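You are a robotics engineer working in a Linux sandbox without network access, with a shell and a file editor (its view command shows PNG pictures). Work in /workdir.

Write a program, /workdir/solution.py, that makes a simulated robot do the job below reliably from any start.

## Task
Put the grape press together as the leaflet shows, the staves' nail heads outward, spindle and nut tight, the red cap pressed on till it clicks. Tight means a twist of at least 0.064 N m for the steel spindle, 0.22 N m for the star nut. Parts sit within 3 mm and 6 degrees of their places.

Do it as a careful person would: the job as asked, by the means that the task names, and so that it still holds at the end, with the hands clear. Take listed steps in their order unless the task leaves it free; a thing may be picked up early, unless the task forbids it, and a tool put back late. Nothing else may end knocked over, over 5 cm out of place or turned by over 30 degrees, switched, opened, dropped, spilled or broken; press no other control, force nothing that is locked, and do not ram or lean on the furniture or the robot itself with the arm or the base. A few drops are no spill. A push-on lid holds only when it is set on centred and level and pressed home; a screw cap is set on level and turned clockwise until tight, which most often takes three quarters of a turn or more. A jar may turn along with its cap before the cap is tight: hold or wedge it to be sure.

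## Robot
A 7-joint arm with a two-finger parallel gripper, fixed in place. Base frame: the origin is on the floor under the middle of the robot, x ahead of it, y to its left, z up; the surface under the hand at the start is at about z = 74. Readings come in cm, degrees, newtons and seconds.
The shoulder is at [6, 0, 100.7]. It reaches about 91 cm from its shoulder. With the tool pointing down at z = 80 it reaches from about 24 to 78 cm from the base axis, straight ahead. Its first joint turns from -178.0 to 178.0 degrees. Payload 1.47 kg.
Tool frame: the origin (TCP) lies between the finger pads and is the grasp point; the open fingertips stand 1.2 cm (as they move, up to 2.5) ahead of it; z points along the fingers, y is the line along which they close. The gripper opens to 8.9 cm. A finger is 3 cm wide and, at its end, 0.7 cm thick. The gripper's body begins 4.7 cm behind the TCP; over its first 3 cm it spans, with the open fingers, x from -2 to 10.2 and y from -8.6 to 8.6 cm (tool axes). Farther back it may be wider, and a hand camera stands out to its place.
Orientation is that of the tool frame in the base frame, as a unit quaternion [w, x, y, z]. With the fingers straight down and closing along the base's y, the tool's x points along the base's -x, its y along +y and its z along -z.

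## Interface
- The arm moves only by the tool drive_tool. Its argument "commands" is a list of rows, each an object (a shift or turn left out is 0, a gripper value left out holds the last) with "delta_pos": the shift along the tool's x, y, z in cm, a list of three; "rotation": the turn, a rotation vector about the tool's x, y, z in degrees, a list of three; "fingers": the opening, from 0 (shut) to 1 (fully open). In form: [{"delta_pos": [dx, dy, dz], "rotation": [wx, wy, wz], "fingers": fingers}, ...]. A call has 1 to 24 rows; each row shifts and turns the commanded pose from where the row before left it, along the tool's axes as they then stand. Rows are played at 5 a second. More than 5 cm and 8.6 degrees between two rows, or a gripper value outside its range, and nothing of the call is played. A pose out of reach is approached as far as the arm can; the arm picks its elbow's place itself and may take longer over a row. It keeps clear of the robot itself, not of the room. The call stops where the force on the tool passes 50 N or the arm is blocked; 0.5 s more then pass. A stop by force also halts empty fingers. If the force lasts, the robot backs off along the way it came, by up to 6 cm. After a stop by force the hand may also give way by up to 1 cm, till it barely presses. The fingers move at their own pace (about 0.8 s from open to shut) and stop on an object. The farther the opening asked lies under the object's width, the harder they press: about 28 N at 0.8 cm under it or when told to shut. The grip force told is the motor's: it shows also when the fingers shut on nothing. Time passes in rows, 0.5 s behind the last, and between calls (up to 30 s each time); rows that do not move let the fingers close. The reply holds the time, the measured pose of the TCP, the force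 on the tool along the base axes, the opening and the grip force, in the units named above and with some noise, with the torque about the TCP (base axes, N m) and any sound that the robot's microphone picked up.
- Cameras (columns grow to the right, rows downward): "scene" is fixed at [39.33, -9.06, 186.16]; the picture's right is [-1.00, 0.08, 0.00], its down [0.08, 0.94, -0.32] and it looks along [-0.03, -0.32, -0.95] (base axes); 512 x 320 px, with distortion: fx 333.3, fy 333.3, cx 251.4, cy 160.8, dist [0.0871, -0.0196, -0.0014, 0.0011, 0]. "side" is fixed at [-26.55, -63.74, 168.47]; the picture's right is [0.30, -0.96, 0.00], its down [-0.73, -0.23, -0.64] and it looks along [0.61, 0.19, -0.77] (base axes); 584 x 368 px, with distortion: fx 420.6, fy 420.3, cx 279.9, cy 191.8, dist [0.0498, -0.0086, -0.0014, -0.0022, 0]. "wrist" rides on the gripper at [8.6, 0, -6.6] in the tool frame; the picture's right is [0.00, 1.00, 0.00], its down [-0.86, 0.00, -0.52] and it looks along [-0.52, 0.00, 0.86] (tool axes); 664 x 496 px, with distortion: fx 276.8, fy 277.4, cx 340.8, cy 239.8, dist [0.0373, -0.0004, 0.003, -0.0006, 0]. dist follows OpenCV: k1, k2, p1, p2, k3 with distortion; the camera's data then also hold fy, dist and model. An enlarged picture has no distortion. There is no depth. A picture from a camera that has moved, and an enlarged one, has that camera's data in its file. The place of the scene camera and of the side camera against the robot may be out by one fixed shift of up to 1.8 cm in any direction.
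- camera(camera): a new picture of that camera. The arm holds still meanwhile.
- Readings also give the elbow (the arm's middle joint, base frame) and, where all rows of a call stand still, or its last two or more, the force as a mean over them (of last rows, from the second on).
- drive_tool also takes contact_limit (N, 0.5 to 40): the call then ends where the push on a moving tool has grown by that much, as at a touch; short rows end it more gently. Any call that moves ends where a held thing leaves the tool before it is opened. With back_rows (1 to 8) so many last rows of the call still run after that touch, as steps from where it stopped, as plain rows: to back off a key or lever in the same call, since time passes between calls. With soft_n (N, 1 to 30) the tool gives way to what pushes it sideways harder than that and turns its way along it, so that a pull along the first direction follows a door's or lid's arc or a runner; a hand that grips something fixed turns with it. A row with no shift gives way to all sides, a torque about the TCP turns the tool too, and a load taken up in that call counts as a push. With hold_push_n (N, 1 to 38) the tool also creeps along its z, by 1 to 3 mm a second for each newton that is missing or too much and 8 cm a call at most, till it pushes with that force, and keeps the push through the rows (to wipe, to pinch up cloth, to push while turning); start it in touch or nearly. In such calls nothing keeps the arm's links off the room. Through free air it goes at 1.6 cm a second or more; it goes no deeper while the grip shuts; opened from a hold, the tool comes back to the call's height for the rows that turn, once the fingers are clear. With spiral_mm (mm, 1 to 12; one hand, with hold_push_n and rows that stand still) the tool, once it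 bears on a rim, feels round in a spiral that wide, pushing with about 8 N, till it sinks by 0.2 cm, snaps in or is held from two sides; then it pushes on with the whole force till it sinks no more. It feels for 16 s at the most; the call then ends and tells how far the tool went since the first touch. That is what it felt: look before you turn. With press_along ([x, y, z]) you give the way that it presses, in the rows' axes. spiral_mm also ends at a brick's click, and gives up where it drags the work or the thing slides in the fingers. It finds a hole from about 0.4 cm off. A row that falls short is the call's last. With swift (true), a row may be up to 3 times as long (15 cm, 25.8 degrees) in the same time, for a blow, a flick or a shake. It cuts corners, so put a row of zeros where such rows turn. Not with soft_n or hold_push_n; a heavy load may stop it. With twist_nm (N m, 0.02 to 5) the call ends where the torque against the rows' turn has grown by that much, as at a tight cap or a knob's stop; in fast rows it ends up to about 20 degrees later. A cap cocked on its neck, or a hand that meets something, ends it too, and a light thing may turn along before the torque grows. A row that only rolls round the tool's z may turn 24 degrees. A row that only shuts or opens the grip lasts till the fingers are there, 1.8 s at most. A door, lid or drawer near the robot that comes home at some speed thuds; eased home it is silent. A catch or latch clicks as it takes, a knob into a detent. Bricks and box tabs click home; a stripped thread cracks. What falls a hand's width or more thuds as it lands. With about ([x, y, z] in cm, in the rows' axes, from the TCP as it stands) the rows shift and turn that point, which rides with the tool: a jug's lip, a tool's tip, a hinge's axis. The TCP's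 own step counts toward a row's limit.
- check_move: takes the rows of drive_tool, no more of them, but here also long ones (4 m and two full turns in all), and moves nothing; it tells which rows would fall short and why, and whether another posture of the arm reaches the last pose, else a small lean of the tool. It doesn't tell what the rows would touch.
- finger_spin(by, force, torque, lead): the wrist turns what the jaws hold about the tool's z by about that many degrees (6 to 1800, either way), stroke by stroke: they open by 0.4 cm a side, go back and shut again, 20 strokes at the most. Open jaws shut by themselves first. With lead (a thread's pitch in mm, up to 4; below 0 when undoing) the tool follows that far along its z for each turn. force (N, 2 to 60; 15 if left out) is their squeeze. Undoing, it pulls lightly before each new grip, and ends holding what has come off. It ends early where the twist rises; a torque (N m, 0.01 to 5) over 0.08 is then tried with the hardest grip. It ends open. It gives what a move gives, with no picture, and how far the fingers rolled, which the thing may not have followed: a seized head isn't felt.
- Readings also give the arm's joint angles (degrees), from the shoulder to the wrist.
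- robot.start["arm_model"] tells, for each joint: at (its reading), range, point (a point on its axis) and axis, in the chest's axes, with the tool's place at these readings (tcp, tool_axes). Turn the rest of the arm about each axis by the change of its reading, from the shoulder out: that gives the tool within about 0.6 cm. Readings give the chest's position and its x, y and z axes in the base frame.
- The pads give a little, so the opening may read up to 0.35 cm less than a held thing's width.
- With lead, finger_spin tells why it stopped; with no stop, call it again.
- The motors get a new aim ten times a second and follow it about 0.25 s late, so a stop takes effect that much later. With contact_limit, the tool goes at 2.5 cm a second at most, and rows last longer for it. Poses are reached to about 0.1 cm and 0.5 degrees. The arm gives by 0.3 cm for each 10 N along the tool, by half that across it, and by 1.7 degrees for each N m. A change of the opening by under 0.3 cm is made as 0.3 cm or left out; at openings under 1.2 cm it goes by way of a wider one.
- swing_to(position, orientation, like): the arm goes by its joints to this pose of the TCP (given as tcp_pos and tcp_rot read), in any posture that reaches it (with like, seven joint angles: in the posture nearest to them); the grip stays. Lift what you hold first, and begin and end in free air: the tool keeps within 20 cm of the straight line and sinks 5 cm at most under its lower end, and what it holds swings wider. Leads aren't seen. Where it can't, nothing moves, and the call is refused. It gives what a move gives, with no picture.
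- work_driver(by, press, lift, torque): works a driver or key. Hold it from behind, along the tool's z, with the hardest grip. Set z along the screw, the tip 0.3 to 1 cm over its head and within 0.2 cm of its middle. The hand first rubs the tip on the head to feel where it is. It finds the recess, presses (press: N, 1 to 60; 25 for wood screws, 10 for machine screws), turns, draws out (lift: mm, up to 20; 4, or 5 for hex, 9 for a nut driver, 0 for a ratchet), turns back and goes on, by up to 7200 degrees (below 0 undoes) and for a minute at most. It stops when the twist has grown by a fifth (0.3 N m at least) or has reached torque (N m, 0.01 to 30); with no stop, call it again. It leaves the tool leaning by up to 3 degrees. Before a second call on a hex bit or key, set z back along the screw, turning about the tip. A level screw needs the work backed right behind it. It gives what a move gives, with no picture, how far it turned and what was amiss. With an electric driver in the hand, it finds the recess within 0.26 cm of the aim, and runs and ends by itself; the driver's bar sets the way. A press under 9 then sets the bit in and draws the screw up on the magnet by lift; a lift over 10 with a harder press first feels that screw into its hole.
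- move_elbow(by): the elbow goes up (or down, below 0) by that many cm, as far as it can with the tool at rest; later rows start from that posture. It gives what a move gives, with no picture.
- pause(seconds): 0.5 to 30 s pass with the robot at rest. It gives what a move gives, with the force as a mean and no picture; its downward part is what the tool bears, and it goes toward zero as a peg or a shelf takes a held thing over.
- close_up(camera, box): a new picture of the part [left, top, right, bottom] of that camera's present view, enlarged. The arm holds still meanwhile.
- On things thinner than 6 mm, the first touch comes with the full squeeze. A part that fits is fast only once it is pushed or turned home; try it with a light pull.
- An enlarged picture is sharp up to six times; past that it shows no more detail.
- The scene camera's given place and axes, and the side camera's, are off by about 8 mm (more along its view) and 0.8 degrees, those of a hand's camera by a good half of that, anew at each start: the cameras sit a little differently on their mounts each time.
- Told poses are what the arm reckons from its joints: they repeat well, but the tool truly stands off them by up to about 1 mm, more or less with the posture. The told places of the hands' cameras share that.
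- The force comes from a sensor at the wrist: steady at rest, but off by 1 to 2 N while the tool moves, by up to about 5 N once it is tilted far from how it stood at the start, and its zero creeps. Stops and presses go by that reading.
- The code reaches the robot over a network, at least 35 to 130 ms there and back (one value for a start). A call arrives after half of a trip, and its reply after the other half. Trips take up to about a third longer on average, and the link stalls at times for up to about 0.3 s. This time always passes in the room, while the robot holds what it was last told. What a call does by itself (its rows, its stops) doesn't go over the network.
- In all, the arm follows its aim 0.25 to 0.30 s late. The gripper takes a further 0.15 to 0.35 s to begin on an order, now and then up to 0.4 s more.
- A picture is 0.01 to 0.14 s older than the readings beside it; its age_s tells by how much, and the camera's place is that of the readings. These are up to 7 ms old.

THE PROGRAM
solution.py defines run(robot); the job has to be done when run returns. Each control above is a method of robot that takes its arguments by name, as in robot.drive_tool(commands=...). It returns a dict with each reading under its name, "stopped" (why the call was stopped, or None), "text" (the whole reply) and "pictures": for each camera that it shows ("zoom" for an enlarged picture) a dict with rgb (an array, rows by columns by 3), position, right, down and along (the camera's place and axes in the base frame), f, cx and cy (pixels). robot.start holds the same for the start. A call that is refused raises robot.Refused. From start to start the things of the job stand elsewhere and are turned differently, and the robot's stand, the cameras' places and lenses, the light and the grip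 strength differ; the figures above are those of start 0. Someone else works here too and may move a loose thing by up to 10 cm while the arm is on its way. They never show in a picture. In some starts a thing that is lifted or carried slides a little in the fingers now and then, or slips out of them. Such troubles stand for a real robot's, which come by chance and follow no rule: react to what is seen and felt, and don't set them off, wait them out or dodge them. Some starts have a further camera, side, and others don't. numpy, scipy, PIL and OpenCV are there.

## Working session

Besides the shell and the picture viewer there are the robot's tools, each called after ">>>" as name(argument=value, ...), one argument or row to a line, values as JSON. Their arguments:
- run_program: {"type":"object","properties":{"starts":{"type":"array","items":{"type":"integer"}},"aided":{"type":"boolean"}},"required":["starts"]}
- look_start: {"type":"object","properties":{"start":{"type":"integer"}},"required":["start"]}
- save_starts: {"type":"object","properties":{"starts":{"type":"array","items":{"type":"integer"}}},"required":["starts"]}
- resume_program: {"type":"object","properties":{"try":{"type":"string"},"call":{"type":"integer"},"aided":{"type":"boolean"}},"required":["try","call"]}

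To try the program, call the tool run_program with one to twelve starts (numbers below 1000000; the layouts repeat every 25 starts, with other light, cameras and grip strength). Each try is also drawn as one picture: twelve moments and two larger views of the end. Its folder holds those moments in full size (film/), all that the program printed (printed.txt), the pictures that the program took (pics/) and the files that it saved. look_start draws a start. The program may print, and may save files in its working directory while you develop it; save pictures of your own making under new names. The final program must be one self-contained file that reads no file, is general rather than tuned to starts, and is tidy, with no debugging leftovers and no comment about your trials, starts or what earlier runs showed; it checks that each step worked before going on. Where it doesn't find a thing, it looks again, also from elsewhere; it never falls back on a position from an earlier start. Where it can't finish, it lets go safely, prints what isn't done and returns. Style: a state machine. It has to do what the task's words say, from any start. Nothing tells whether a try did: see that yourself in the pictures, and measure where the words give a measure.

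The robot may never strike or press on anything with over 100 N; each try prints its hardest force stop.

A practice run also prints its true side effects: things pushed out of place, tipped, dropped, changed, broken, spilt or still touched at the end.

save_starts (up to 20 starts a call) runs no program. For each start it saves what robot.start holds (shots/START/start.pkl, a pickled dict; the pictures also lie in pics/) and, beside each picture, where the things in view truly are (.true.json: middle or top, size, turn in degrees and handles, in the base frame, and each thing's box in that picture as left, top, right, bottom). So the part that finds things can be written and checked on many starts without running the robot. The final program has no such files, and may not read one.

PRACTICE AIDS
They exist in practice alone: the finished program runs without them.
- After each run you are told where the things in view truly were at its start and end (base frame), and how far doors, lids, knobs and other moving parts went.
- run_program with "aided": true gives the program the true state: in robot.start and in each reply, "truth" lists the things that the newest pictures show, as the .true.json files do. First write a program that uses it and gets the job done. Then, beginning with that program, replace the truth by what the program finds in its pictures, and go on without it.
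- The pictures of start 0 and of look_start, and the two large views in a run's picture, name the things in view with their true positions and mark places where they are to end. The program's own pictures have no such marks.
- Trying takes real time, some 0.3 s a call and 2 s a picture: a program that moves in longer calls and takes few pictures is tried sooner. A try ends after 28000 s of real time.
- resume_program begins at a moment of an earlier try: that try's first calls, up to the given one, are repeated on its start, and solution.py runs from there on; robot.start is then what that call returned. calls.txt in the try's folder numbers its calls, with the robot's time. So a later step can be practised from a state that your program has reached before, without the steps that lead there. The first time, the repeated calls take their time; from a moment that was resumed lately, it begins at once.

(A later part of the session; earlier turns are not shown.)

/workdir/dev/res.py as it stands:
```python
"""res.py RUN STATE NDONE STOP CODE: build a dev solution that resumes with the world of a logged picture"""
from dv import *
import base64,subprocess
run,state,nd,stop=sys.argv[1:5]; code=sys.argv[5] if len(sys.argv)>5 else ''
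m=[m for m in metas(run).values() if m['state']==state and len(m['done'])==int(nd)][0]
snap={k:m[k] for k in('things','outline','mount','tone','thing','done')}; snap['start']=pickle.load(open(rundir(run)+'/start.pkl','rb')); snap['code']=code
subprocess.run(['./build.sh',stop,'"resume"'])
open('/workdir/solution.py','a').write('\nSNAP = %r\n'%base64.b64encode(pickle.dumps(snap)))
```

```bash
cd /workdir/dev && cat p8_job.py | sed -n 430,815p
```

```text
        views, before = [eyes.look()], thing.pose
        base = thing if thing is world.pan else thing.base
        if base and not eyes.follow(base, views):
            self.lost = base
            return self.choose
        if thing is not world.pan:
            sure = base or thing is self.examined
            sigma = (0.15, 0.15, 0.03, 1.5, 1.5, 1.5) if sure else (0.5, 0.5, 0.03, 0.2, 0.2, 4)
            T, share = eyes.refit(thing, views, sigma, FINE if sure else WIDE + FINE[-1:])
            if share < (0.6 if base is world.rack else 0.35):
                thing.hint, thing.doubtful = thing.middle, True
                if base is not world.rack:
                    thing.put(None)
                return self.choose
            thing.put(T, base)
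        gap, angle, _ = thing.kind.offset(thing.pose, before)
        if gap > 0.6 or angle > 8:
            return self.choose
        plan.source = thing.kind.offset(plan.source, thing.pose)[2]
        plan.take = plan.source @ plan.grip
        return self.grasp

    def grasp(self):
        """Goes down gently, shuts the fingers and checks that they hold the right width."""
        arm, world, thing, plan = self.arm, self.world, self.thing, self.plan
        self.eyes.travel(shift(z=max(world.lift(plan.take, plan.opening, world.points()), 2.0)) @ plan.take)
        stopped = arm.line(plan.take, step=0.6, contact_limit=TOUCH)
        if stopped and arm.tool[2, 3] > plan.take[2, 3] + 0.25:
            raise Trouble(f"the fingers met something on their way to the {thing.kind.name}")
        arm.fingers(plan.asked)
        if not plan.least < arm.width < plan.width + 0.35:
            arm.fingers(plan.opening)
            raise Trouble(f"the fingers missed the {thing.kind.name}")
        if thing is world.pan:
            return self.slide
        slip = (inv(arm.tool) @ plan.take)[:3, 3] * (1, 0, 1)
        arm.load = thing.kind, shift(*slip) @ inv(plan.grip)
        source = inv(thing.base.pose) @ plan.source if thing.base else plan.source
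        self.origin = Seat(thing.kind, thing.base, [source], 3.75 if thing.base is world.stand else 1.25)
        thing.put(None)
        self.examined = None
        if arm.line(shift(z=2) @ arm.aim, step=0.7, contact_limit=15):
            raise Trouble(f"the {thing.kind.name} is caught")
        return self.carry

    def slide(self):
        """Draws the press nearer by its rim."""
        arm, pan, plan = self.arm, self.world.pan, self.plan
        start = arm.tool
        arm.line(shift(*plan.leave[:2, 3] - plan.take[:2, 3]) @ arm.aim, step=0.5, contact_limit=38)
        arm.line(arm.tool)
        arm.fingers(plan.release)
        pan.put(shift(*arm.tool[:2, 3] - start[:2, 3]) @ pan.pose)
        arm.line(shift(z=4) @ arm.aim)
        arm.fingers(FULL_OPENING)
        if not self.eyes.follow(pan, self.eyes.inspect(pan.middle, (0,), 20), (1, 1, 0.03, 0.05, 0.05, 5)):
            self.lost = pan
        self.moves = 0
        return self.choose

    # ---- putting it in its seat

    def seated_tool(self):
        """The tool's pose when the load is in its seat."""
        return self.seat.frame @ self.place @ inv(self.arm.load[1])

    def swerve(self, height):
        """How far aside of its seat the load keeps at a height above it, along the base's x and y."""
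        low, high = np.array(self.seat.swerve) @ (self.seat.frame @ self.place)[:2, :2].T
        return low + (high - low) * ramp(height, 2.6, 5.5)

    def carry(self):
        """Brings the load over its seat, and measures both it and the seat in one picture."""
        arm, world, eyes, seat = self.arm, self.world, self.eyes, self.seat
        leave = self.seated_tool()
        self.above = max(world.lift(leave, arm.width, world.points(), arm.load), seat.mouth + 2) + 3 * self.plan.loose
        eyes.travel(shift(z=self.above) @ leave)
        view = eyes.look()
        if arm.width < self.plan.least:
            arm.load = None
            raise Dropped("it is no longer between the fingers")
        local = None if self.plan.loose else eyes.held(view, self.tries >= 2)
        if local is not None:
            arm.load = seat.kind, local
        if np.linalg.norm(rotvec(inv(leave) @ self.seated_tool())) > 10:
            return self.feel
        if seat.base and not eyes.follow(seat.base, [view]):
            self.lost = seat.base
            raise Trouble(f"the {seat.base.kind.name} is not where it was")
        self.free_force = arm.force
        self.aside = (seat.frame @ self.place)[:2, :2] @ PROBES[self.tries] * (seat.base is not None)
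        return self.lower

    def lower(self):
        """Lowers the load, slowly where it enters and where it comes to rest, and gives way to what guides it."""
        arm, seat = self.arm, self.seat
        leave = self.seated_tool()
        short = min(rise(leave, hand_boxes(self.plan.release), self.world.points(), 0.1), seat.drop)
        end = short if short > 0.05 else -0.25 - seat.travel / 2

        def at(height):
            return shift(*self.aside + self.swerve(height), height) @ leave

        heights = [arm.aim[2, 3] - leave[2, 3]]
        while heights[-1] > end:
            careful = -0.7 < heights[-1] - seat.mouth < 0.9 or heights[-1] < short + 0.7
            heights.append(max(heights[-1] - (0.17 if careful else 0.5), end))
        arm.line(at(heights[0]), step=1.0)
        stopped = arm.follow([at(height) for height in heights[1:]], contact_limit=TOUCH)
        reached = arm.tool[2, 3] - leave[2, 3]
        if stopped and seat.kind is SPINDLE and seat.base and 0.2 < reached - seat.mouth < 3:
            # a slide along its own length hardly shows in a picture, but it does in an early touch
            arm.load = SPINDLE, inv(arm.tool) @ shift(z=seat.mouth - reached) @ arm.tool @ arm.load[1]
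            reached = seat.mouth
        if not stopped or reached < max(short + seat.play, seat.drop) or self.plan.loose:
            return self.start_thread if seat.kind is SPINDLE and seat.travel else self.release
        if reached < min(heights[0], seat.mouth) - 0.15:
            self.aside += (arm.tool - at(reached))[:2, 3] + GIVE * (arm.force - self.free_force)[:2]
            return self.lower
        return self.feel

    def feel(self):
        """The load bears on something: feels for the hole with a stubby thing, or looks again and tries aside."""
        arm, seat = self.arm, self.seat
        leave = self.seated_tool()
        self.tries += 1
        if seat.base is None and self.tries > 2:
            return self.release
        if self.tries == len(PROBES):
            return self.withdraw
        if seat.base is self.world.stand and arm.tool[2, 3] - leave[2, 3] < seat.mouth - 0.7 and self.tries < 6:
            return self.stir
        if seat.kind in STUBBY and seat.base and self.tries % 2 and arm.tool[2, 3] - leave[2, 3] < seat.mouth + 0.5:
            arm.rest(3, hold_push_n=8, spiral_mm=4, press_along=(-arm.aim[2, :3]).tolist())
            if arm.tool[2, 3] - leave[2, 3] < seat.mouth - 0.3:
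                self.aside = (arm.tool - leave)[:2, 3]
                return self.lower
        return self.withdraw

    def withdraw(self):
        """Takes the load back up the way it came, so that it catches under nothing."""
        arm = self.arm
        start = (arm.aim - self.seated_tool())[2, 3]
        arm.follow([shift(*self.swerve(start + up) - self.swerve(start), up) @ arm.aim
                    for up in np.arange(0.5, max(self.above - start, 1.1), 0.5)])
        if self.tries == len(PROBES):
            raise Trouble(f"the {self.seat.kind.name} does not go in")
        return self.carry

    def stir(self):
        """The spindle's shoulder bears on the stand: narrowing circles of its stub draw the stand right under it."""
        arm = self.arm
        centre = shift(z=0.35) @ arm.tool
        spiral = [shift(*circle(r, 1, 30 * k)[0]) @ centre for k, r in enumerate(np.linspace(0.22, 0.08, 84))]
        arm.follow([centre, *spiral, centre])
        self.aside = (centre - self.seated_tool())[:2, 3]
        return self.lower

    def release(self):
        arm, seat = self.arm, self.seat
        arm.load = None
        self.thing.put(seat.frame @ self.place, seat.base)
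        arm.fingers(self.plan.release)
        return self.fasten if seat.travel else self.check

    def check(self):
        """Backs off and sees whether the thing sits in its seat."""
        arm, world, eyes, thing, seat = self.arm, self.world, self.eyes, self.thing, self.seat
        thing.put(shift(z=-seat.travel) @ seat.frame @ self.place, seat.base)
        arm.line(shift(z=max(world.lift(arm.aim, arm.width, world.points()), 5)) @ arm.aim, step=1.5)
        if seat not in self.steps:
            thing.doubtful = True
            return self.choose
        if not self.sits(thing, [eyes.look()]) and not self.sits(thing, eyes.inspect(thing.middle)):
            raise Trouble(f"the {thing.kind.name} does not sit in its place")
        self.done[thing] = seat
        self.review_due = all(later.kind is HOOP for later in self.open_seats()[:1])
        self.setbacks = self.moves = 0
        return self.choose

    def sits(self, thing, views):
        """Whether the pictures show a thing where it is taken to be."""
        if thing.base and not self.eyes.follow(thing.base, views):
            return False
        T, share = self.eyes.refit(thing, views, (0.08, 0.08, 0.4, 2, 2, 2), (0.5, 0.35) + FINE, frame=thing.pose)
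        x, y, z = apply(T, thing.kind.centre) - thing.middle
        return share > 0.55 and np.hypot(x, y) < 0.3 and -0.5 < z < 0.33 and thing.kind.offset(T, thing.pose)[1] < 5

    # ---- fastening

    def fasten(self):
        return {SPINDLE: self.screw_spindle, NUT: self.screw_nut, CAP: self.press_cap}[self.seat.kind]

    def way_left(self):
        """How much farther the thing has to go down until it is fast."""
        return (self.thing.pose - self.seat.frame @ self.place)[2, 3] + self.seat.travel

    def start_thread(self):
        """Turns the spindle into the first of its thread, and tries it with a light pull."""
        arm = self.arm
        axis = shift(*apply(arm.tool @ arm.load[1], (0, 0, 0)))
        start = shift(z=-0.1) @ arm.aim
        sweep = 200 if tilt_of(arm.aim) > 172 and arm.joints[6] < -55 else 90
        arm.follow([axis @ turn(z=-a) @ inv(axis) @ start for a in np.arange(0, sweep + 1, 7.5)], twist_nm=0.3)
        bearing = arm.aim
        arm.line(shift(z=0.2) @ bearing)
        stopped = arm.line(shift(z=1.1) @ bearing, step=0.12, contact_limit=5)
        if not stopped and arm.force[2] > self.free_force[2] - 5:
            return self.feel
        arm.line(bearing)
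        return self.release

    def stroke(self, width, sink, twist):
        """Rolls back with open fingers, grips and turns three quarters. True if the twist ended it."""
        arm = self.arm
        arm.fingers(width + 1.1)
        arm.roll(-90 * np.floor((arm.chain.polar(arm.aim)[5] + 150) / 90))
        arm.raise_elbow()
        arm.fingers(width - 1.0)
        arm.rest(2)
        arm.line(shift(*GIVE * arm.force[:2]) @ arm.aim)
        by = 150 - arm.chain.polar(arm.aim)[5]
        return arm.roll(by, sink=sink * by / 360, twist_nm=twist) is not None

    def upright_over(self, local, width):
        """Brings the open hand, pointing straight down, to a pose in the frame of the thing."""
        arm = self.arm
        goal = self.thing.pose @ local @ DOWN @ shift(z=-tip(width))
        rolls = [goal @ turn(z=a) for a in range(0, 360, 90)]
        goal = min(rolls, key=lambda T: abs(arm.chain.polar(T)[5] - arm.chain.polar(arm.aim)[5]))
        if tilt_of(arm.aim) < 178 or np.linalg.norm((goal - arm.aim)[:3, 3]) > 1.5:
            self.eyes.travel(shift(z=5) @ goal)
            if arm.line(goal, step=0.7, contact_limit=TOUCH):
                raise Trouble(f"the fingers met the {self.thing.kind.name}")

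    def screw_spindle(self):
        arm = self.arm
        self.upright_over(shift(z=10.7), 1.2)
        home = arm.aim[2, 3] - self.way_left()
        for _ in range(12):
            twisted = self.stroke(1.2, 0.15, 0.07)
            if arm.aim[2, 3] < home + (0.3 if twisted else -0.1):
                break
        arm.fingers(2.4)
        arm.roll(-arm.chain.polar(arm.aim)[5])
        for _ in range(4):
            stopped = arm.read(arm.robot.finger_spin(by=720, force=20, torque=0.1, lead=1.5))
            arm.aim = arm.tool
            if stopped and "torque asked" in stopped:
                return self.check
        raise Trouble("the spindle does not come tight")

    def screw_nut(self):
        arm = self.arm
        self.upright_over(shift(z=0.55), 5.4)
        lowest = arm.aim[2, 3] - self.way_left() - 0.1
        for _ in range(20):
            if self.stroke(5.4, 0.175 if arm.aim[2, 3] > lowest else 0, 0.13) and self.tighten():
                self.place = self.place @ turn(z=wrap(yaw_of(inv(self.thing.pose) @ arm.tool @ DOWN), 90))
                arm.fingers(6.5)
                return self.check
        raise Trouble("the star nut does not come tight")

    def tighten(self):
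        """Turns the nut in small steps and reads the twist at rest. True once that is well over what is asked."""
        arm = self.arm
        arm.fingers(6.5)
        arm.roll(-90 * np.round(arm.chain.polar(arm.aim)[5] / 90))
        arm.rest(2)
        free = arm.twist
        arm.fingers(4.4)
        for step in range(40):
            arm.roll(2)
            twist = abs(arm.twist - free)
            if step >= 2 and twist > NUT_TWIST:
                return True
            if step >= 20 and twist < 0.06:
                break
        return False

    def press_cap(self):
        """Presses the cap with the shut fingertips, a little harder each time, until it clicks."""
        arm = self.arm
        self.eyes.travel(shift(z=3) @ arm.aim)
        arm.fingers(0)
        top = shift(*apply(self.thing.pose, (0, 0, 1.8))) @ turn(z=yaw_of(arm.aim @ DOWN)) @ DOWN @ shift(z=-tip(0))
        self.eyes.travel(shift(z=1.5) @ top)
        arm.line(shift(z=-0.2) @ top, step=0.17, contact_limit=TOUCH)
        while (not arm.heard_click() and arm.force[2] < 45
               and arm.aim[2, 3] > top[2, 3] - 5.5 and arm.tool[2, 3] > top[2, 3] - 0.8):
            if arm.line(shift(*GIVE * arm.force[:2], -0.13) @ arm.aim):
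                break
        arm.line(shift(z=2) @ top, step=0.5)
        arm.fingers(4)
        if not arm.heard_click():
            raise Trouble("the cap did not click")
        return self.check

    # ---- trouble, and the end

    def troubled(self, state, trouble):
        print(f"Trouble in '{state.__name__}': {trouble}")
        self.setbacks += 1
        if self.thing in self.world.parts and self.thing not in self.done:
            self.thing.doubtful = True
            self.thing.failures += not isinstance(trouble, Dropped)
        if state in (self.withdraw, self.check) and self.seat.base is self.world.pan:
            self.review_due = True
        if state == self.grasp:
            self.world.snags.append(self.plan.take)
        if state == self.examine and self.thing.local is not None:
            self.thing.lose(self.thing.middle)
        if state in (self.let_go, self.park):
            return self.park if state == self.let_go else self.report
        if self.setbacks > PATIENCE + 2:
            return self.let_go
        return self.trace_drop if isinstance(trouble, Dropped) else self.recover

    def recover(self):
        """Gets clear, and has a thing in the hand put back where it came from."""
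        arm = self.arm
        if not arm.load and arm.reply["grip_force"] > 3:
            arm.fingers(arm.width + 1.2)
        if arm.twisted():
            arm.untwist()
        else:
            arm.back_off()
        if arm.load:
            self.seat, self.place, self.tries = self.origin, self.origin.places[0], 0
            self.plan.release = self.plan.opening
            return self.carry
        return self.let_go if self.setbacks > PATIENCE else self.restart

    def trace_drop(self):
        """A thing has left the hand: sees whether it fell into its seat or back into its old place."""
        arm, thing = self.arm, self.thing
        thing.hint, thing.barren = arm.tool[:3, 3] * (1, 1, 0) + (0, 0, TABLE), []
        arm.back_off()
        arm.fingers(self.plan.opening)
        for seat, place in ((self.seat, self.place), (self.origin, self.origin.places[0])):
            thing.put(seat.frame @ place, seat.base)
            below = np.linalg.norm((thing.middle - thing.hint)[:2]) < 9
            if below and self.sits(thing, self.eyes.inspect(thing.middle)):
                return self.release if seat is self.seat else self.choose
        thing.put(None)
        return self.choose

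    def review(self):
        """Looks the press over: before the hoop, where a part does not go in, and at the end.

        A part that no longer sits in its place counts as not done.
        """
        self.thing, showing = None, [thing for kind in SHOWING for thing in self.done if thing.kind is kind]
        views = showing and self.eyes.inspect(apply(self.world.pan.pose, (5, 0, 12)), (-80, 0, 80), 18)
        self.thing = next((thing for thing in showing if not self.sits(thing, views)
                           and not self.sits(thing, self.eyes.inspect(thing.middle))), None)
        self.review_due = False
        if self.thing:
            del self.done[self.thing]
            raise Trouble(f"the {self.thing.kind.name} no longer sits in its place")
        return self.choose

    def let_go(self):
        """Gives up. A thing in the hand is first lowered till it stands on what is under it."""
        arm = self.arm
        if arm.load:
            depth = apply(arm.tool @ arm.load[1], arm.load[0].dots)[:, 2].min() - TABLE + 0.3
            arm.line(shift(z=-depth) @ arm.aim, step=0.4, contact_limit=TOUCH)
            arm.load = None
            arm.fingers(arm.width + 1.2)
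            arm.line(shift(z=8) @ arm.aim, step=1.0)
        return self.park

    def park(self):
        arm = self.arm
        self.eyes.travel(arm.chain.from_polar(self.bearing, 45, TABLE + 36))
        return self.report

    def report(self):
        missing = [seat.kind.name for seat in self.open_seats()] if self.steps else ["all of it"]
        missing += ["the last look at the press"] * (self.review_due and not missing)
        print("Not done: " + ", ".join(missing) if missing else "The press is put together.")


def run(robot):
    Job(robot).run()
```

```bash
cd /workdir/dev && cat p7_eyes.py z_dev.py
```

```text
# ---------------------------------------------------------------- keeping the world in step with the pictures

ROUND_FAR = ((0, 55), (-28, 55), (28, 55))
ROUND_NEAR = ((22, 40), (-22, 40))
ROUND_WIDE = ((-55, 50), (55, 50))
# guesses of how a load has moved between the pads: slide, swing, and the spread and the reaches of the fit from there
SLIPS = [*product(np.arange(0, 1.3, 0.25), (0, -3, 3, -6, 6), [(0.15, 0.03, 0.2, 0.7, 2, 0.7)], [FINE]),
         *product(np.arange(0, 2.5, 0.45), (0, -10, 10, -22, 22, -35, 35), [(0.4, 0.03, 0.3, 1, 6, 1)],
                  [WIDE + FINE[-1:]])]
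ROUND_THE_STAVES = [shift(z=z) @ turn(*tilt) for z in np.arange(8.6, 16, 0.8) for tilt in [(0, 0), *circle(10, 6)]]


class Eyes:
    """Moves the wrist camera about, and finds and follows things in its pictures."""

    def __init__(self, arm, world):
        self.arm, self.world, self.tone = arm, world, None

    def travel(self, goal):
        """Goes to a tool pose over everything that is in the way."""
        arm = self.arm
        for again in (False, True):
            stopped = arm.line(*self.world.route(arm.aim, goal, arm.width, arm.load))
            if stopped:
                raise Trouble(f"the arm did not get through ({stopped})")
            arm.raise_elbow()
            if again or not arm.twisted():
                break
            arm.untwist()

    def look(self):
        return classify(self.arm.picture(), self.tone)

    def overview(self, bearing, stops):
        """Pictures of the table from high up, at bearings and distances round the shoulder."""
        views = []
        for aside, distance in stops:
            self.travel(self.arm.chain.from_polar(bearing + aside, distance, TABLE + 38, 31))
            views.append(self.arm.picture())
        if self.tone is None:
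            self.tone = table_tone(views)
        return [classify(view, self.tone) for view in views]

    def inspect(self, point, rolls=(-75, 75), away=13.0):
        """Pictures of a place from several sides."""
        views = []
        for roll in sorted(rolls, key=lambda r: abs(r - self.arm.joints[6])):
            self.travel(self.world.vantage(point, roll, self.arm.width, away))
            views.append(self.look())
        return views

    def covers(self, kind, T, *skip):
        load = self.arm.load
        return self.world.covers(kind, T, *skip) + ([(load[0].mesh, self.arm.tool @ load[1])] if load else [])

    def shape(self, thing):
        """The kind to search for: the rack is known by the staves that stand in it."""
        if thing is self.world.rack:
            return rack_kind(SLOTS if thing.local is None else [stave.local for stave in self.world.riders(thing)])
        return thing.kind

    def seeds(self, thing, search, near=None):
        """Places on the table where the pictures show a thing's colour and no known thing accounts for it."""
        kind = search.kind
        return [p for p in search.seeds(TABLE + min(apply(kind.rests[0], kind.centre)[2], 4))
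                if self.world.on_table(p) > 0.5 and (near is None or np.linalg.norm((p - near)[:2]) < 14)
                and all(np.linalg.norm((p - q)[:2]) > 3 for q in thing.barren)]

    def searcher(self, thing, views):
        others = self.world.known(thing, *self.world.riders(thing))
        return Search(self.shape(thing), views, [(other.kind, other.pose) for other in others])

    def search(self, thing, views, ways=1, near=None):
        """The pose that the pictures bear out best, among the first ways in which the thing can lie, or None."""
        world, search = self.world, self.searcher(thing, views)
        kind, best = search.kind, (0.75, None)
        found = [f for p in self.seeds(thing, search, near)[:10] for f in search.around(
            (p[0], p[1], world.level(p) if thing in world.parts else TABLE), kind.rests[:ways], 0.7 * kind.radius + 1)]
        for score, T in sorted(found, key=lambda f: -f[0])[:2 + len(kind.rests[:ways])]:
            shown = [view for view, _ in search.best_views(apply(T, kind.centre))]
            covers = self.covers(kind, T, thing, *world.riders(thing))
            T, share = fit_pose(kind.mesh, T, shown, (1, 1, 0.05, 0.1, 0.1, 5), WIDE, covers)
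            if score > 0.2 and score + share > best[0]:
                best = score + share, search.spun(T)
        return best[1]

    def make_out(self, thing, search, places):
        """The pose of a part that may lie at any slant near one of the places; None if no pose is borne out."""
        kind, world, random = thing.kind, self.world, np.random.default_rng(0)
        fellows = [other.middle for other in world.known(thing) if other.kind is kind]

        def rate(T, bonus=0.0, sigma=(0.6, 0.6, 0.5, 10, 10, 10)):
            views = [view for view, _ in search.best_views(apply(T, kind.centre))]
            covers = self.covers(kind, T, thing)
            T, share = fit_pose(kind.mesh, T, views, sigma, (0.9, 0.7) + WIDE + FINE[-1:], covers)
            middle = apply(T, kind.centre)
            barred = world.on_table(middle) < 0.5 or any(np.linalg.norm(middle - p) < 1 for p in fellows)
            sunk = max(world.sunk(apply(T, kind.mesh.V)) - 0.2, 0)
            colour = search.match([T], 0)[0][0]
            marks = nail_score(kind, T, views, covers) + thread_score(kind, T, views, covers)
            return share + 0.4 * colour + 0.15 * marks + bonus - barred - 0.4 * sunk, T

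        rated = [] if thing.local is None else [rate(thing.pose, 0.12 if thing.base else 0.0)]
        for p in places:
            for floor in {world.level(p + (x, y, 0)) for x, y in product((-3, 0, 3), repeat=2)}:
                rated += [rate(T) for _, T in search.around((p[0], p[1], floor), kind.rests, 3.0)[:6]]
            rated += [rate(T) for T in search.anyhow(p, 4.5, world.points(thing), 24)]
        if kind is HOOP and any(np.linalg.norm((p - world.pan.pose[:3, 3])[:2]) < 9 for p in places):
            rated += [rate(world.pan.pose @ T) for T in ROUND_THE_STAVES]
            rated += [rate(search.spun(T)) for T in leaders(kind, rated, 3)]
        middle = shift(*kind.bounds.reshape(3, 2).mean(1))
        for size in (1.0, 1.0, 0.6, 0.4):
            for T in leaders(kind, rated, 3):
                jolts = [nudge(size * random.normal(0, (0.5, 0.5, 0.5, 14, 14, 14))) for _ in range(5)]
                rated += [rate(T @ middle @ J @ inv(middle)) for J in jolts + [turn(x=180), turn(y=180), turn(z=180)]]
        for T in leaders(kind, rated, 3) + [T for _, T in rated[:1]]:
            resting = search.spun(kind.settled(T, world.level(apply(T, kind.centre))))
            rated += [rate(shift(*aside) @ resting, 0.06, (0.6, 0.6, 0.03, 0.2, 0.2, 10))
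                      for aside in [(0, 0), *circle(0.35, 4)]]
        merit, T = max(rated, key=lambda f: f[0], default=(0, None))
        return T if merit > 0.85 else None

    def refit(self, thing, views, sigma, reaches, T=None, frame=None):
        """A thing's pose after fitting it to the pictures, and whether they really show it there."""
        T, kind = thing.pose if T is None else T, thing.kind
        covers = self.covers(kind, T, thing)
        T, share = fit_pose(kind.mesh, T, views, sigma, reaches, covers, frame)
        colour = max(colour_share(kind, T, view, covers) for view in views)
        return T, share if colour > 0.25 or share > 0.7 else 0.0

    def follow(self, base, views, sigma=(0.5, 0.5, 0.03, 0.05, 0.05, 2)):
        """Refits the pan, the rack or the stand with what stands firmly in it. False if it is not there."""
        riders = [thing for thing in self.world.riders(base) if base is not self.world.pan or thing.kind is SPINDLE]
        mesh = base.kind.mesh.joined([(thing.kind.mesh, thing.local) for thing in riders])
        covers = self.covers(base.kind, base.pose, base, *riders)
        for reaches in (FINE, WIDE + FINE[-1:]):
            T, share = fit_pose(mesh, base.pose, views, sigma, reaches, covers, base.pose)
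            if share > (0.62 if reaches is FINE else 0.45):
                base.put(flat(*T[:2, 3], TABLE, yaw_of(T)))
                return True
        return False

    def refresh(self, views, place, *skip):
        """Notes where loose parts near a place have gone, if the pictures show them elsewhere."""
        for thing in self.world.known(*skip):
            if thing in self.world.parts and thing.base is None and np.linalg.norm((thing.middle - place)[:2]) < 22:
                if self.refit(thing, views, (0.3, 0.3, 0.03, 0.2, 0.2, 3), WIDE)[1] < 0.45:
                    T = self.search(thing, views, None, thing.middle)
                    if T is not None:
                        thing.put(T)
                        thing.doubtful = True

    def held(self, view, in_doubt):
        """Where the load is in the hand, allowing for a slide or a swing between the pads; None if it is not seen."""
        kind, start = self.arm.load[0], view.tool @ self.arm.load[1]
        pads = view.tool @ shift(z=tip(self.arm.width) - 0.6)
        down = -pads[2, :3] * (1, 0, 1)

        def fit(slide, swing, sigma, reaches):
            frame = pads @ turn(y=swing)
            guess = frame @ shift(*slide * down) @ inv(pads) @ start
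            T, share = fit_pose(kind.mesh, guess, [view], sigma, reaches, frame=frame)
            return T, 0.6 * share + 0.4 * cross_share(kind.mesh, T, view)

        T, best = fit(0, 0, (0.25, 0.03, 0.1, 0.7, 3, 0.7), FINE)
        trusted = 0.67 if kind is not SPINDLE else 0.55 if in_doubt else 0.35  # bright steel mirrors what is round it
        for U, share in [fit(*slip) for slip in SLIPS if best < trusted]:
            x, y, z = apply(inv(pads) @ U, kind.dots).T
            gripped = np.abs(y[(np.abs(x) < 1.4) & (z < 0.1)]).max(initial=0) > self.arm.width / 2 - 0.1
            change = inv(pads) @ U @ inv(start) @ pads
            merit = share - 0.05 - 0.05 * np.linalg.norm(change[:3, 3]) - 0.03 * np.sqrt(abs(rotvec(change)[1]))
            if gripped and merit > best:
                T, best = U, merit
        return inv(view.tool) @ T if best > 0.22 else None


# ================================================================ development wrapper
import pickle as _pk, time as _tm, traceback as _tb
np.set_printoptions(precision=2, suppress=True, linewidth=220)
STOP_AT = __STOP__
SCRIPT = __SCRIPT__
_LOG = []
def _log(*a):
    with open("log.txt", "a") as f: print(*a, file=f)
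def _snap(job):
    w = job.world; names = {id(w.pan): 0, id(w.rack): 2, id(w.stand): 3}
    return dict(things=[(t.local, None if t.base is None else names[id(t.base)]) for t in (w.pan, w.leaflet, w.rack, w.stand, *w.parts)],
                outline=w.outline, mount=job.arm.mount, tone=job.eyes.tone, load=job.arm.load and (job.arm.load[0].name, job.arm.load[1]),
                thing=None if job.thing is None else ([w.pan, w.leaflet, w.rack, w.stand, *w.parts].index(job.thing)), done=[w.parts.index(t) for t in job.done])
def _mesh_name(m):
    for k in (PAN, RACK, STAND, SPINDLE, GRID, STAVE, HOOP, BOARD, PLATE, NUT, CAP, CUP, SPOUT):
        if m is k.mesh: return k.name
        if m.solids[0] is k.mesh.solids[0]: return k.name + "+"
    return "rack*"
def run(robot):
    global fit_pose, colour_share
    snap = None
    if SCRIPT == "resume":
        snap = _pk.loads(__import__("base64").b64decode(SNAP)); real = robot
        class Proxy:
            start = {**snap["start"], **real.start, "pictures": {**real.start["pictures"], **snap["start"]["pictures"]}}
            def __getattr__(s, k): return getattr(real, k)
        robot = Proxy(); globals()["SCRIPT"] = None
    t0 = _tm.time(); job = Job(robot); arm = job.arm; cur = ["", 0]
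    fit0, col0 = fit_pose, colour_share
    def fit(mesh, T, views, sigma, reaches, covers=(), frame=None):
        U, s = fit0(mesh, T, views, sigma, reaches, covers, frame)
        if cur[0] not in ("survey", "calibrate", "gauge", "identify"):
            c = mesh.centre(); F = pose(R=frame[:3, :3]) if frame is not None else np.eye(4)
            _log("      fit", _mesh_name(mesh), "r%.2f" % reaches[0], "s%.2f" % s, (apply(U, c) - apply(T, c)) @ F[:3, :3], rotvec(inv(F) @ U @ inv(T) @ F).round(1))
        return U, s
    def col(*a):
        s = col0(*a)
        if s < 0.6: _log("      colour %.2f" % s)
        return s
    fit_pose, colour_share = fit, col
    read0, pic0 = arm.read, arm.picture
    def read(reply):
        if reply.get("stopped") or reply.get("heard"):
            _log("      stop", str(reply.get("stopped"))[:110], reply.get("heard", ""), np.array(reply["tcp_pos"]), "F", reply["ft_force"], "M", reply["moment"], "w", reply["gripper_width"])
        elif cur[0] == "screw_nut" and abs(reply["moment"][2]) > 0.06: _log("      M", reply["moment"][2], reply["joint angles"][6], reply["gripper_width"])
        if "short" in reply.get("text", ""): _log("      text", reply["text"][:300].replace("\n", " "))
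        return read0(reply)
    def picture():
        v = pic0(); cur[1] += 1
        _log("      pic", cur[1], "err", (arm.tool - arm.aim)[:3, 3], "q", arm.joints.round().astype(int))
        with open("meta.pkl", "ab") as f:
            _pk.dump(dict(_snap(job), n=cur[1], state=cur[0], tool=v.tool, width=arm.width, lens=(v.f, v.c, v.dist), png=cv2.imencode(".png", v.rgb)[1]), f)
        return v
    arm.read, arm.picture = read, picture
    _pk.dump({k: v for k, v in robot.start.items() if k != "pictures"} | {"pictures": {"scene": {k: v for k, v in robot.start["pictures"]["scene"].items() if k != "rgb"}}}, open("start.pkl", "wb"))
    rng = np.random.default_rng(int(abs(robot.start["tcp_pos"][0] * 100) + robot.start["pictures"]["wrist"]["rgb"].sum()) % 100000)
    out0, lead0 = job.eyes.make_out, leaders; rated = []
    def lead(kind, R, count):
        if isinstance(R, list): rated[:] = [R]
        return lead0(kind, R, count)
    def make_out(thing, search, places):
        c = cur[0]; cur[0] = "identify"; rated.clear(); T = out0(thing, search, places); cur[0] = c
        if rated: _log("      out", thing.kind.name, *["%.2f %s %s" % ([m for m, X in rated[0] if X is U][0], apply(U, thing.kind.centre).round(1), -U[2, :3]) for U in lead0(thing.kind, rated[0], 2)])
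        return T
    globals()["leaders"], job.eyes.make_out = lead, make_out
    pending = {}
    drag0 = choose_drag
    def drag(world, thing):
        f = drag0(world, thing)
        if f: _log("      DRAG", arm.chain.polar(f[0]).round(), f[1], "to", thing.middle + f[1])
        return f
    globals()["choose_drag"] = drag
    def inject():
        leave = job.seated_tool()
        R = [arm.aim] + job.world.route(arm.aim, shift(z=max(job.world.lift(leave, arm.width, job.world.points(), arm.load), job.seat.mouth + 2)) @ leave, arm.width, arm.load)
        L = rng.uniform(4, 14); P = []
        for a, b in zip(R, R[1:]):
            d = np.linalg.norm((b - a)[:3, 3])
            if d >= L: P.append(shift(*(b - a)[:3, 3] * L / d) @ a); break
            P.append(b); L -= d
        arm.line(*P); arm.line(arm.aim @ turn(*rng.normal(0, 3, 3)))
        _log("      INJECT", arm.load[0].name, (arm.aim - job.plan.take)[:3, 3].round(1))
        arm.load = None; arm.fingers(job.plan.width + 1.5)
        raise Dropped("injected")
    state = job.survey
    if snap:
        w = job.world; ths = [w.pan, w.leaflet, w.rack, w.stand, *w.parts]
        for t, (l, b) in zip(ths, snap["things"]): t.local, t.base = l, None if b is None else ths[b]
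        w.outline, arm.mount, job.eyes.tone = snap["outline"], snap["mount"], snap["tone"]
        job.steps = leaflet_steps(w); job.done = dict(zip([w.parts[i] for i in snap["done"]], job.steps))
        state = job.restart = job.choose; ths[snap["thing"]].doubtful = True
        exec(snap.get("code", ""), globals(), locals())
    while state:
        if SCRIPT and job.steps and not pending:
            job.steps = [job.steps[abs(k) - 1] for k in SCRIPT]; pending = {id(s): 5 * (k < 0) for s, k in zip(job.steps, SCRIPT)}
        if SCRIPT and state == job.let_go and job.steps and not arm.load and len(job.done) < len(job.steps):
            _log("   GAVE UP", job.steps.pop(len(job.done)).kind.name); job.setbacks = job.moves = 0; state = job.choose
            job.thing.failures = 99
        if state == job.carry and job.steps and pending.get(id(job.steps[len(job.done)])) and job.thing.kind is job.steps[len(job.done)].kind:
            hard = tilt_of(job.plan.source) > (150 if job.thing.kind in (CAP, NUT) else 60)
            pending[id(job.steps[len(job.done)])] -= 1
            if hard: pending[id(job.steps[len(job.done)])] = 0
            else: state = inject; job.setbacks = job.moves = 0
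        cur[0] = state.__name__
        extra = ""
        if cur[0] == "approach":
            extra = f"{job.thing.kind.name} w{job.plan.width:.1f}{'~' * job.plan.loose} o{job.plan.opening:.1f} take {arm.chain.polar(job.plan.take).round()} leave {arm.chain.polar(job.plan.leave).round()} -> {job.seat.base.kind.name if job.seat.base else 'table%d' % tilt_of(job.plan.target)}"
        if cur[0] in ("release", "feel", "start_thread") and arm.load:
            extra = f"{(arm.tool - job.seated_tool())[:3, 3]} F {arm.force}"
        if cur[0] == "drag": extra = f"{job.thing.middle} z {job.thing.pose[:3, 2]}"
        if cur[0] == "identify": extra = f"excess {arm.excess:.2f}"; print(extra)
        if cur[0] == "lower": extra = f"{job.aside}" if job.aside.any() else ""
        if cur[0] == "carry": extra = f"w {arm.width} F {arm.force}"
        _log(f"{arm.reply['t']:.0f}/{_tm.time() - t0:.0f} [{len(job.done)}] {cur[0]}", extra)
        if cur[0] == STOP_AT or STOP_AT == len(job.done) or arm.reply["t"] > 2400: break
        try:
            state = state()
        except (Trouble, robot.Refused) as trouble:
            _log("   TROUBLE", trouble); state = job.troubled(state, trouble)
        except Exception:
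            _log(_tb.format_exc()); print(_tb.format_exc()[-600:]); break
    _pk.dump(_snap(job), open("end.pkl", "wb"))
    print("done", len(job.done), "t", arm.reply["t"], "real", round(_tm.time() - t0))
```

```bash
cd /workdir && mkdir -p dev_bak14 && cp dev/p[0-9]_*.py dev/z_dev.py dev_bak14/ && cd dev && python res.py 051_start341 approach 13 15 ""
```

```text
2589 ../solution.py
```

>>> resume_program(
  try="050_start341",
  call=425,
)

```text
start 341: the program ran to its end; ended at 1648 s after 342 calls; force stops 0; side effects: none; picture: runs/054_start341/film.png
truly, at the start (base frame, cm): press pan middle [66.0, -0.5, 78.3], turned -89.0 degrees; oak stave middle [44.7, 27.8, 79.2], turned -87.0 degrees; oak stave middle [49.7, 28.1, 79.2], turned -87.0 degrees; oak stave middle [54.7, 28.4, 79.2], turned -87.0 degrees; oak stave middle [59.7, 28.7, 79.2], turned -87.0 degrees; oak stave middle [64.6, 29.0, 79.2], turned -87.0 degrees; oak stave middle [45.0, 22.8, 79.2], turned -87.0 degrees; oak stave middle [50.0, 23.1, 79.2], turned -87.0 degrees; oak stave middle [55.0, 23.4, 79.2], turned -87.0 degrees; oak stave middle [60.0, 23.7, 79.2], turned -87.0 degrees; oak stave middle [64.9, 24.0, 79.2], turned -87.0 degrees; drain grid middle [67.3, -23.0, 75.7], turned -174.0 degrees; iron hoop middle [43.3, 6.2, 74.7], turned -86.0 degrees; pressing board middle [54.9, -30.0, 78.0], turned -73.0 degrees; pressing board middle [65.8, -39.5, 78.0], turned 8.0 degrees; thrust plate middle [48.6, -9.4, 74.5], turned -108.0 degrees
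truly, at the end (base frame, cm): press pan middle [66.0, -0.5, 78.3], turned -89.0 degrees; oak stave middle [70.3, 7.6, 85.4], turned 127.0 degrees; oak stave middle [67.5, 9.7, 85.4], turned 163.0 degrees; oak stave middle [64.1, 9.6, 85.4], turned -161.0 degrees; oak stave middle [61.5, 7.5, 85.4], turned -125.0 degrees; oak stave middle [60.5, 4.3, 85.4], turned -89.0 degrees; oak stave middle [71.4, 4.4, 85.4], turned 91.0 degrees; oak stave middle [67.8, -0.8, 85.4], turned 19.0 degrees; oak stave middle [64.3, -0.9, 85.4], turned -17.0 degrees; oak stave middle [61.6, 1.2, 85.4], turned -53.0 degrees; drain grid middle [66.0, 4.4, 82.7], turned -142.0 degrees; iron hoop middle [66.3, 4.4, 87.0], turned -90.0 degrees; pressing board middle [55.1, -30.0, 78.0], turned -73.0 degrees; pressing board middle [65.8, -39.5, 78.0], turned 8.0 degrees; thrust plate middle [48.6, -9.4, 74.5], turned -108.0 degrees; must cup middle [45.0, -25.7, 76.2], turned -43.0 degrees
Trouble in 'withdraw': the pressing board does not go in
Trouble in 'review': the hoop no longer sits in its place
Trouble in 'find': the hoop is not to be seen
Trouble in 'find': the hoop is not to be seen
Trouble in 'find': the hoop is not to be seen
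Trouble in 'find': the hoop is not to be seen
Trouble in 'find': the hoop is not to be seen
Trouble in 'find': the hoop is not to be seen
Trouble in 'find': the hoop is not to be seen
Not done: hoop, pressing board, pressing board, thrust plate, star nut, cap, cup, spout
done 12 t 1648.1 real 999
```

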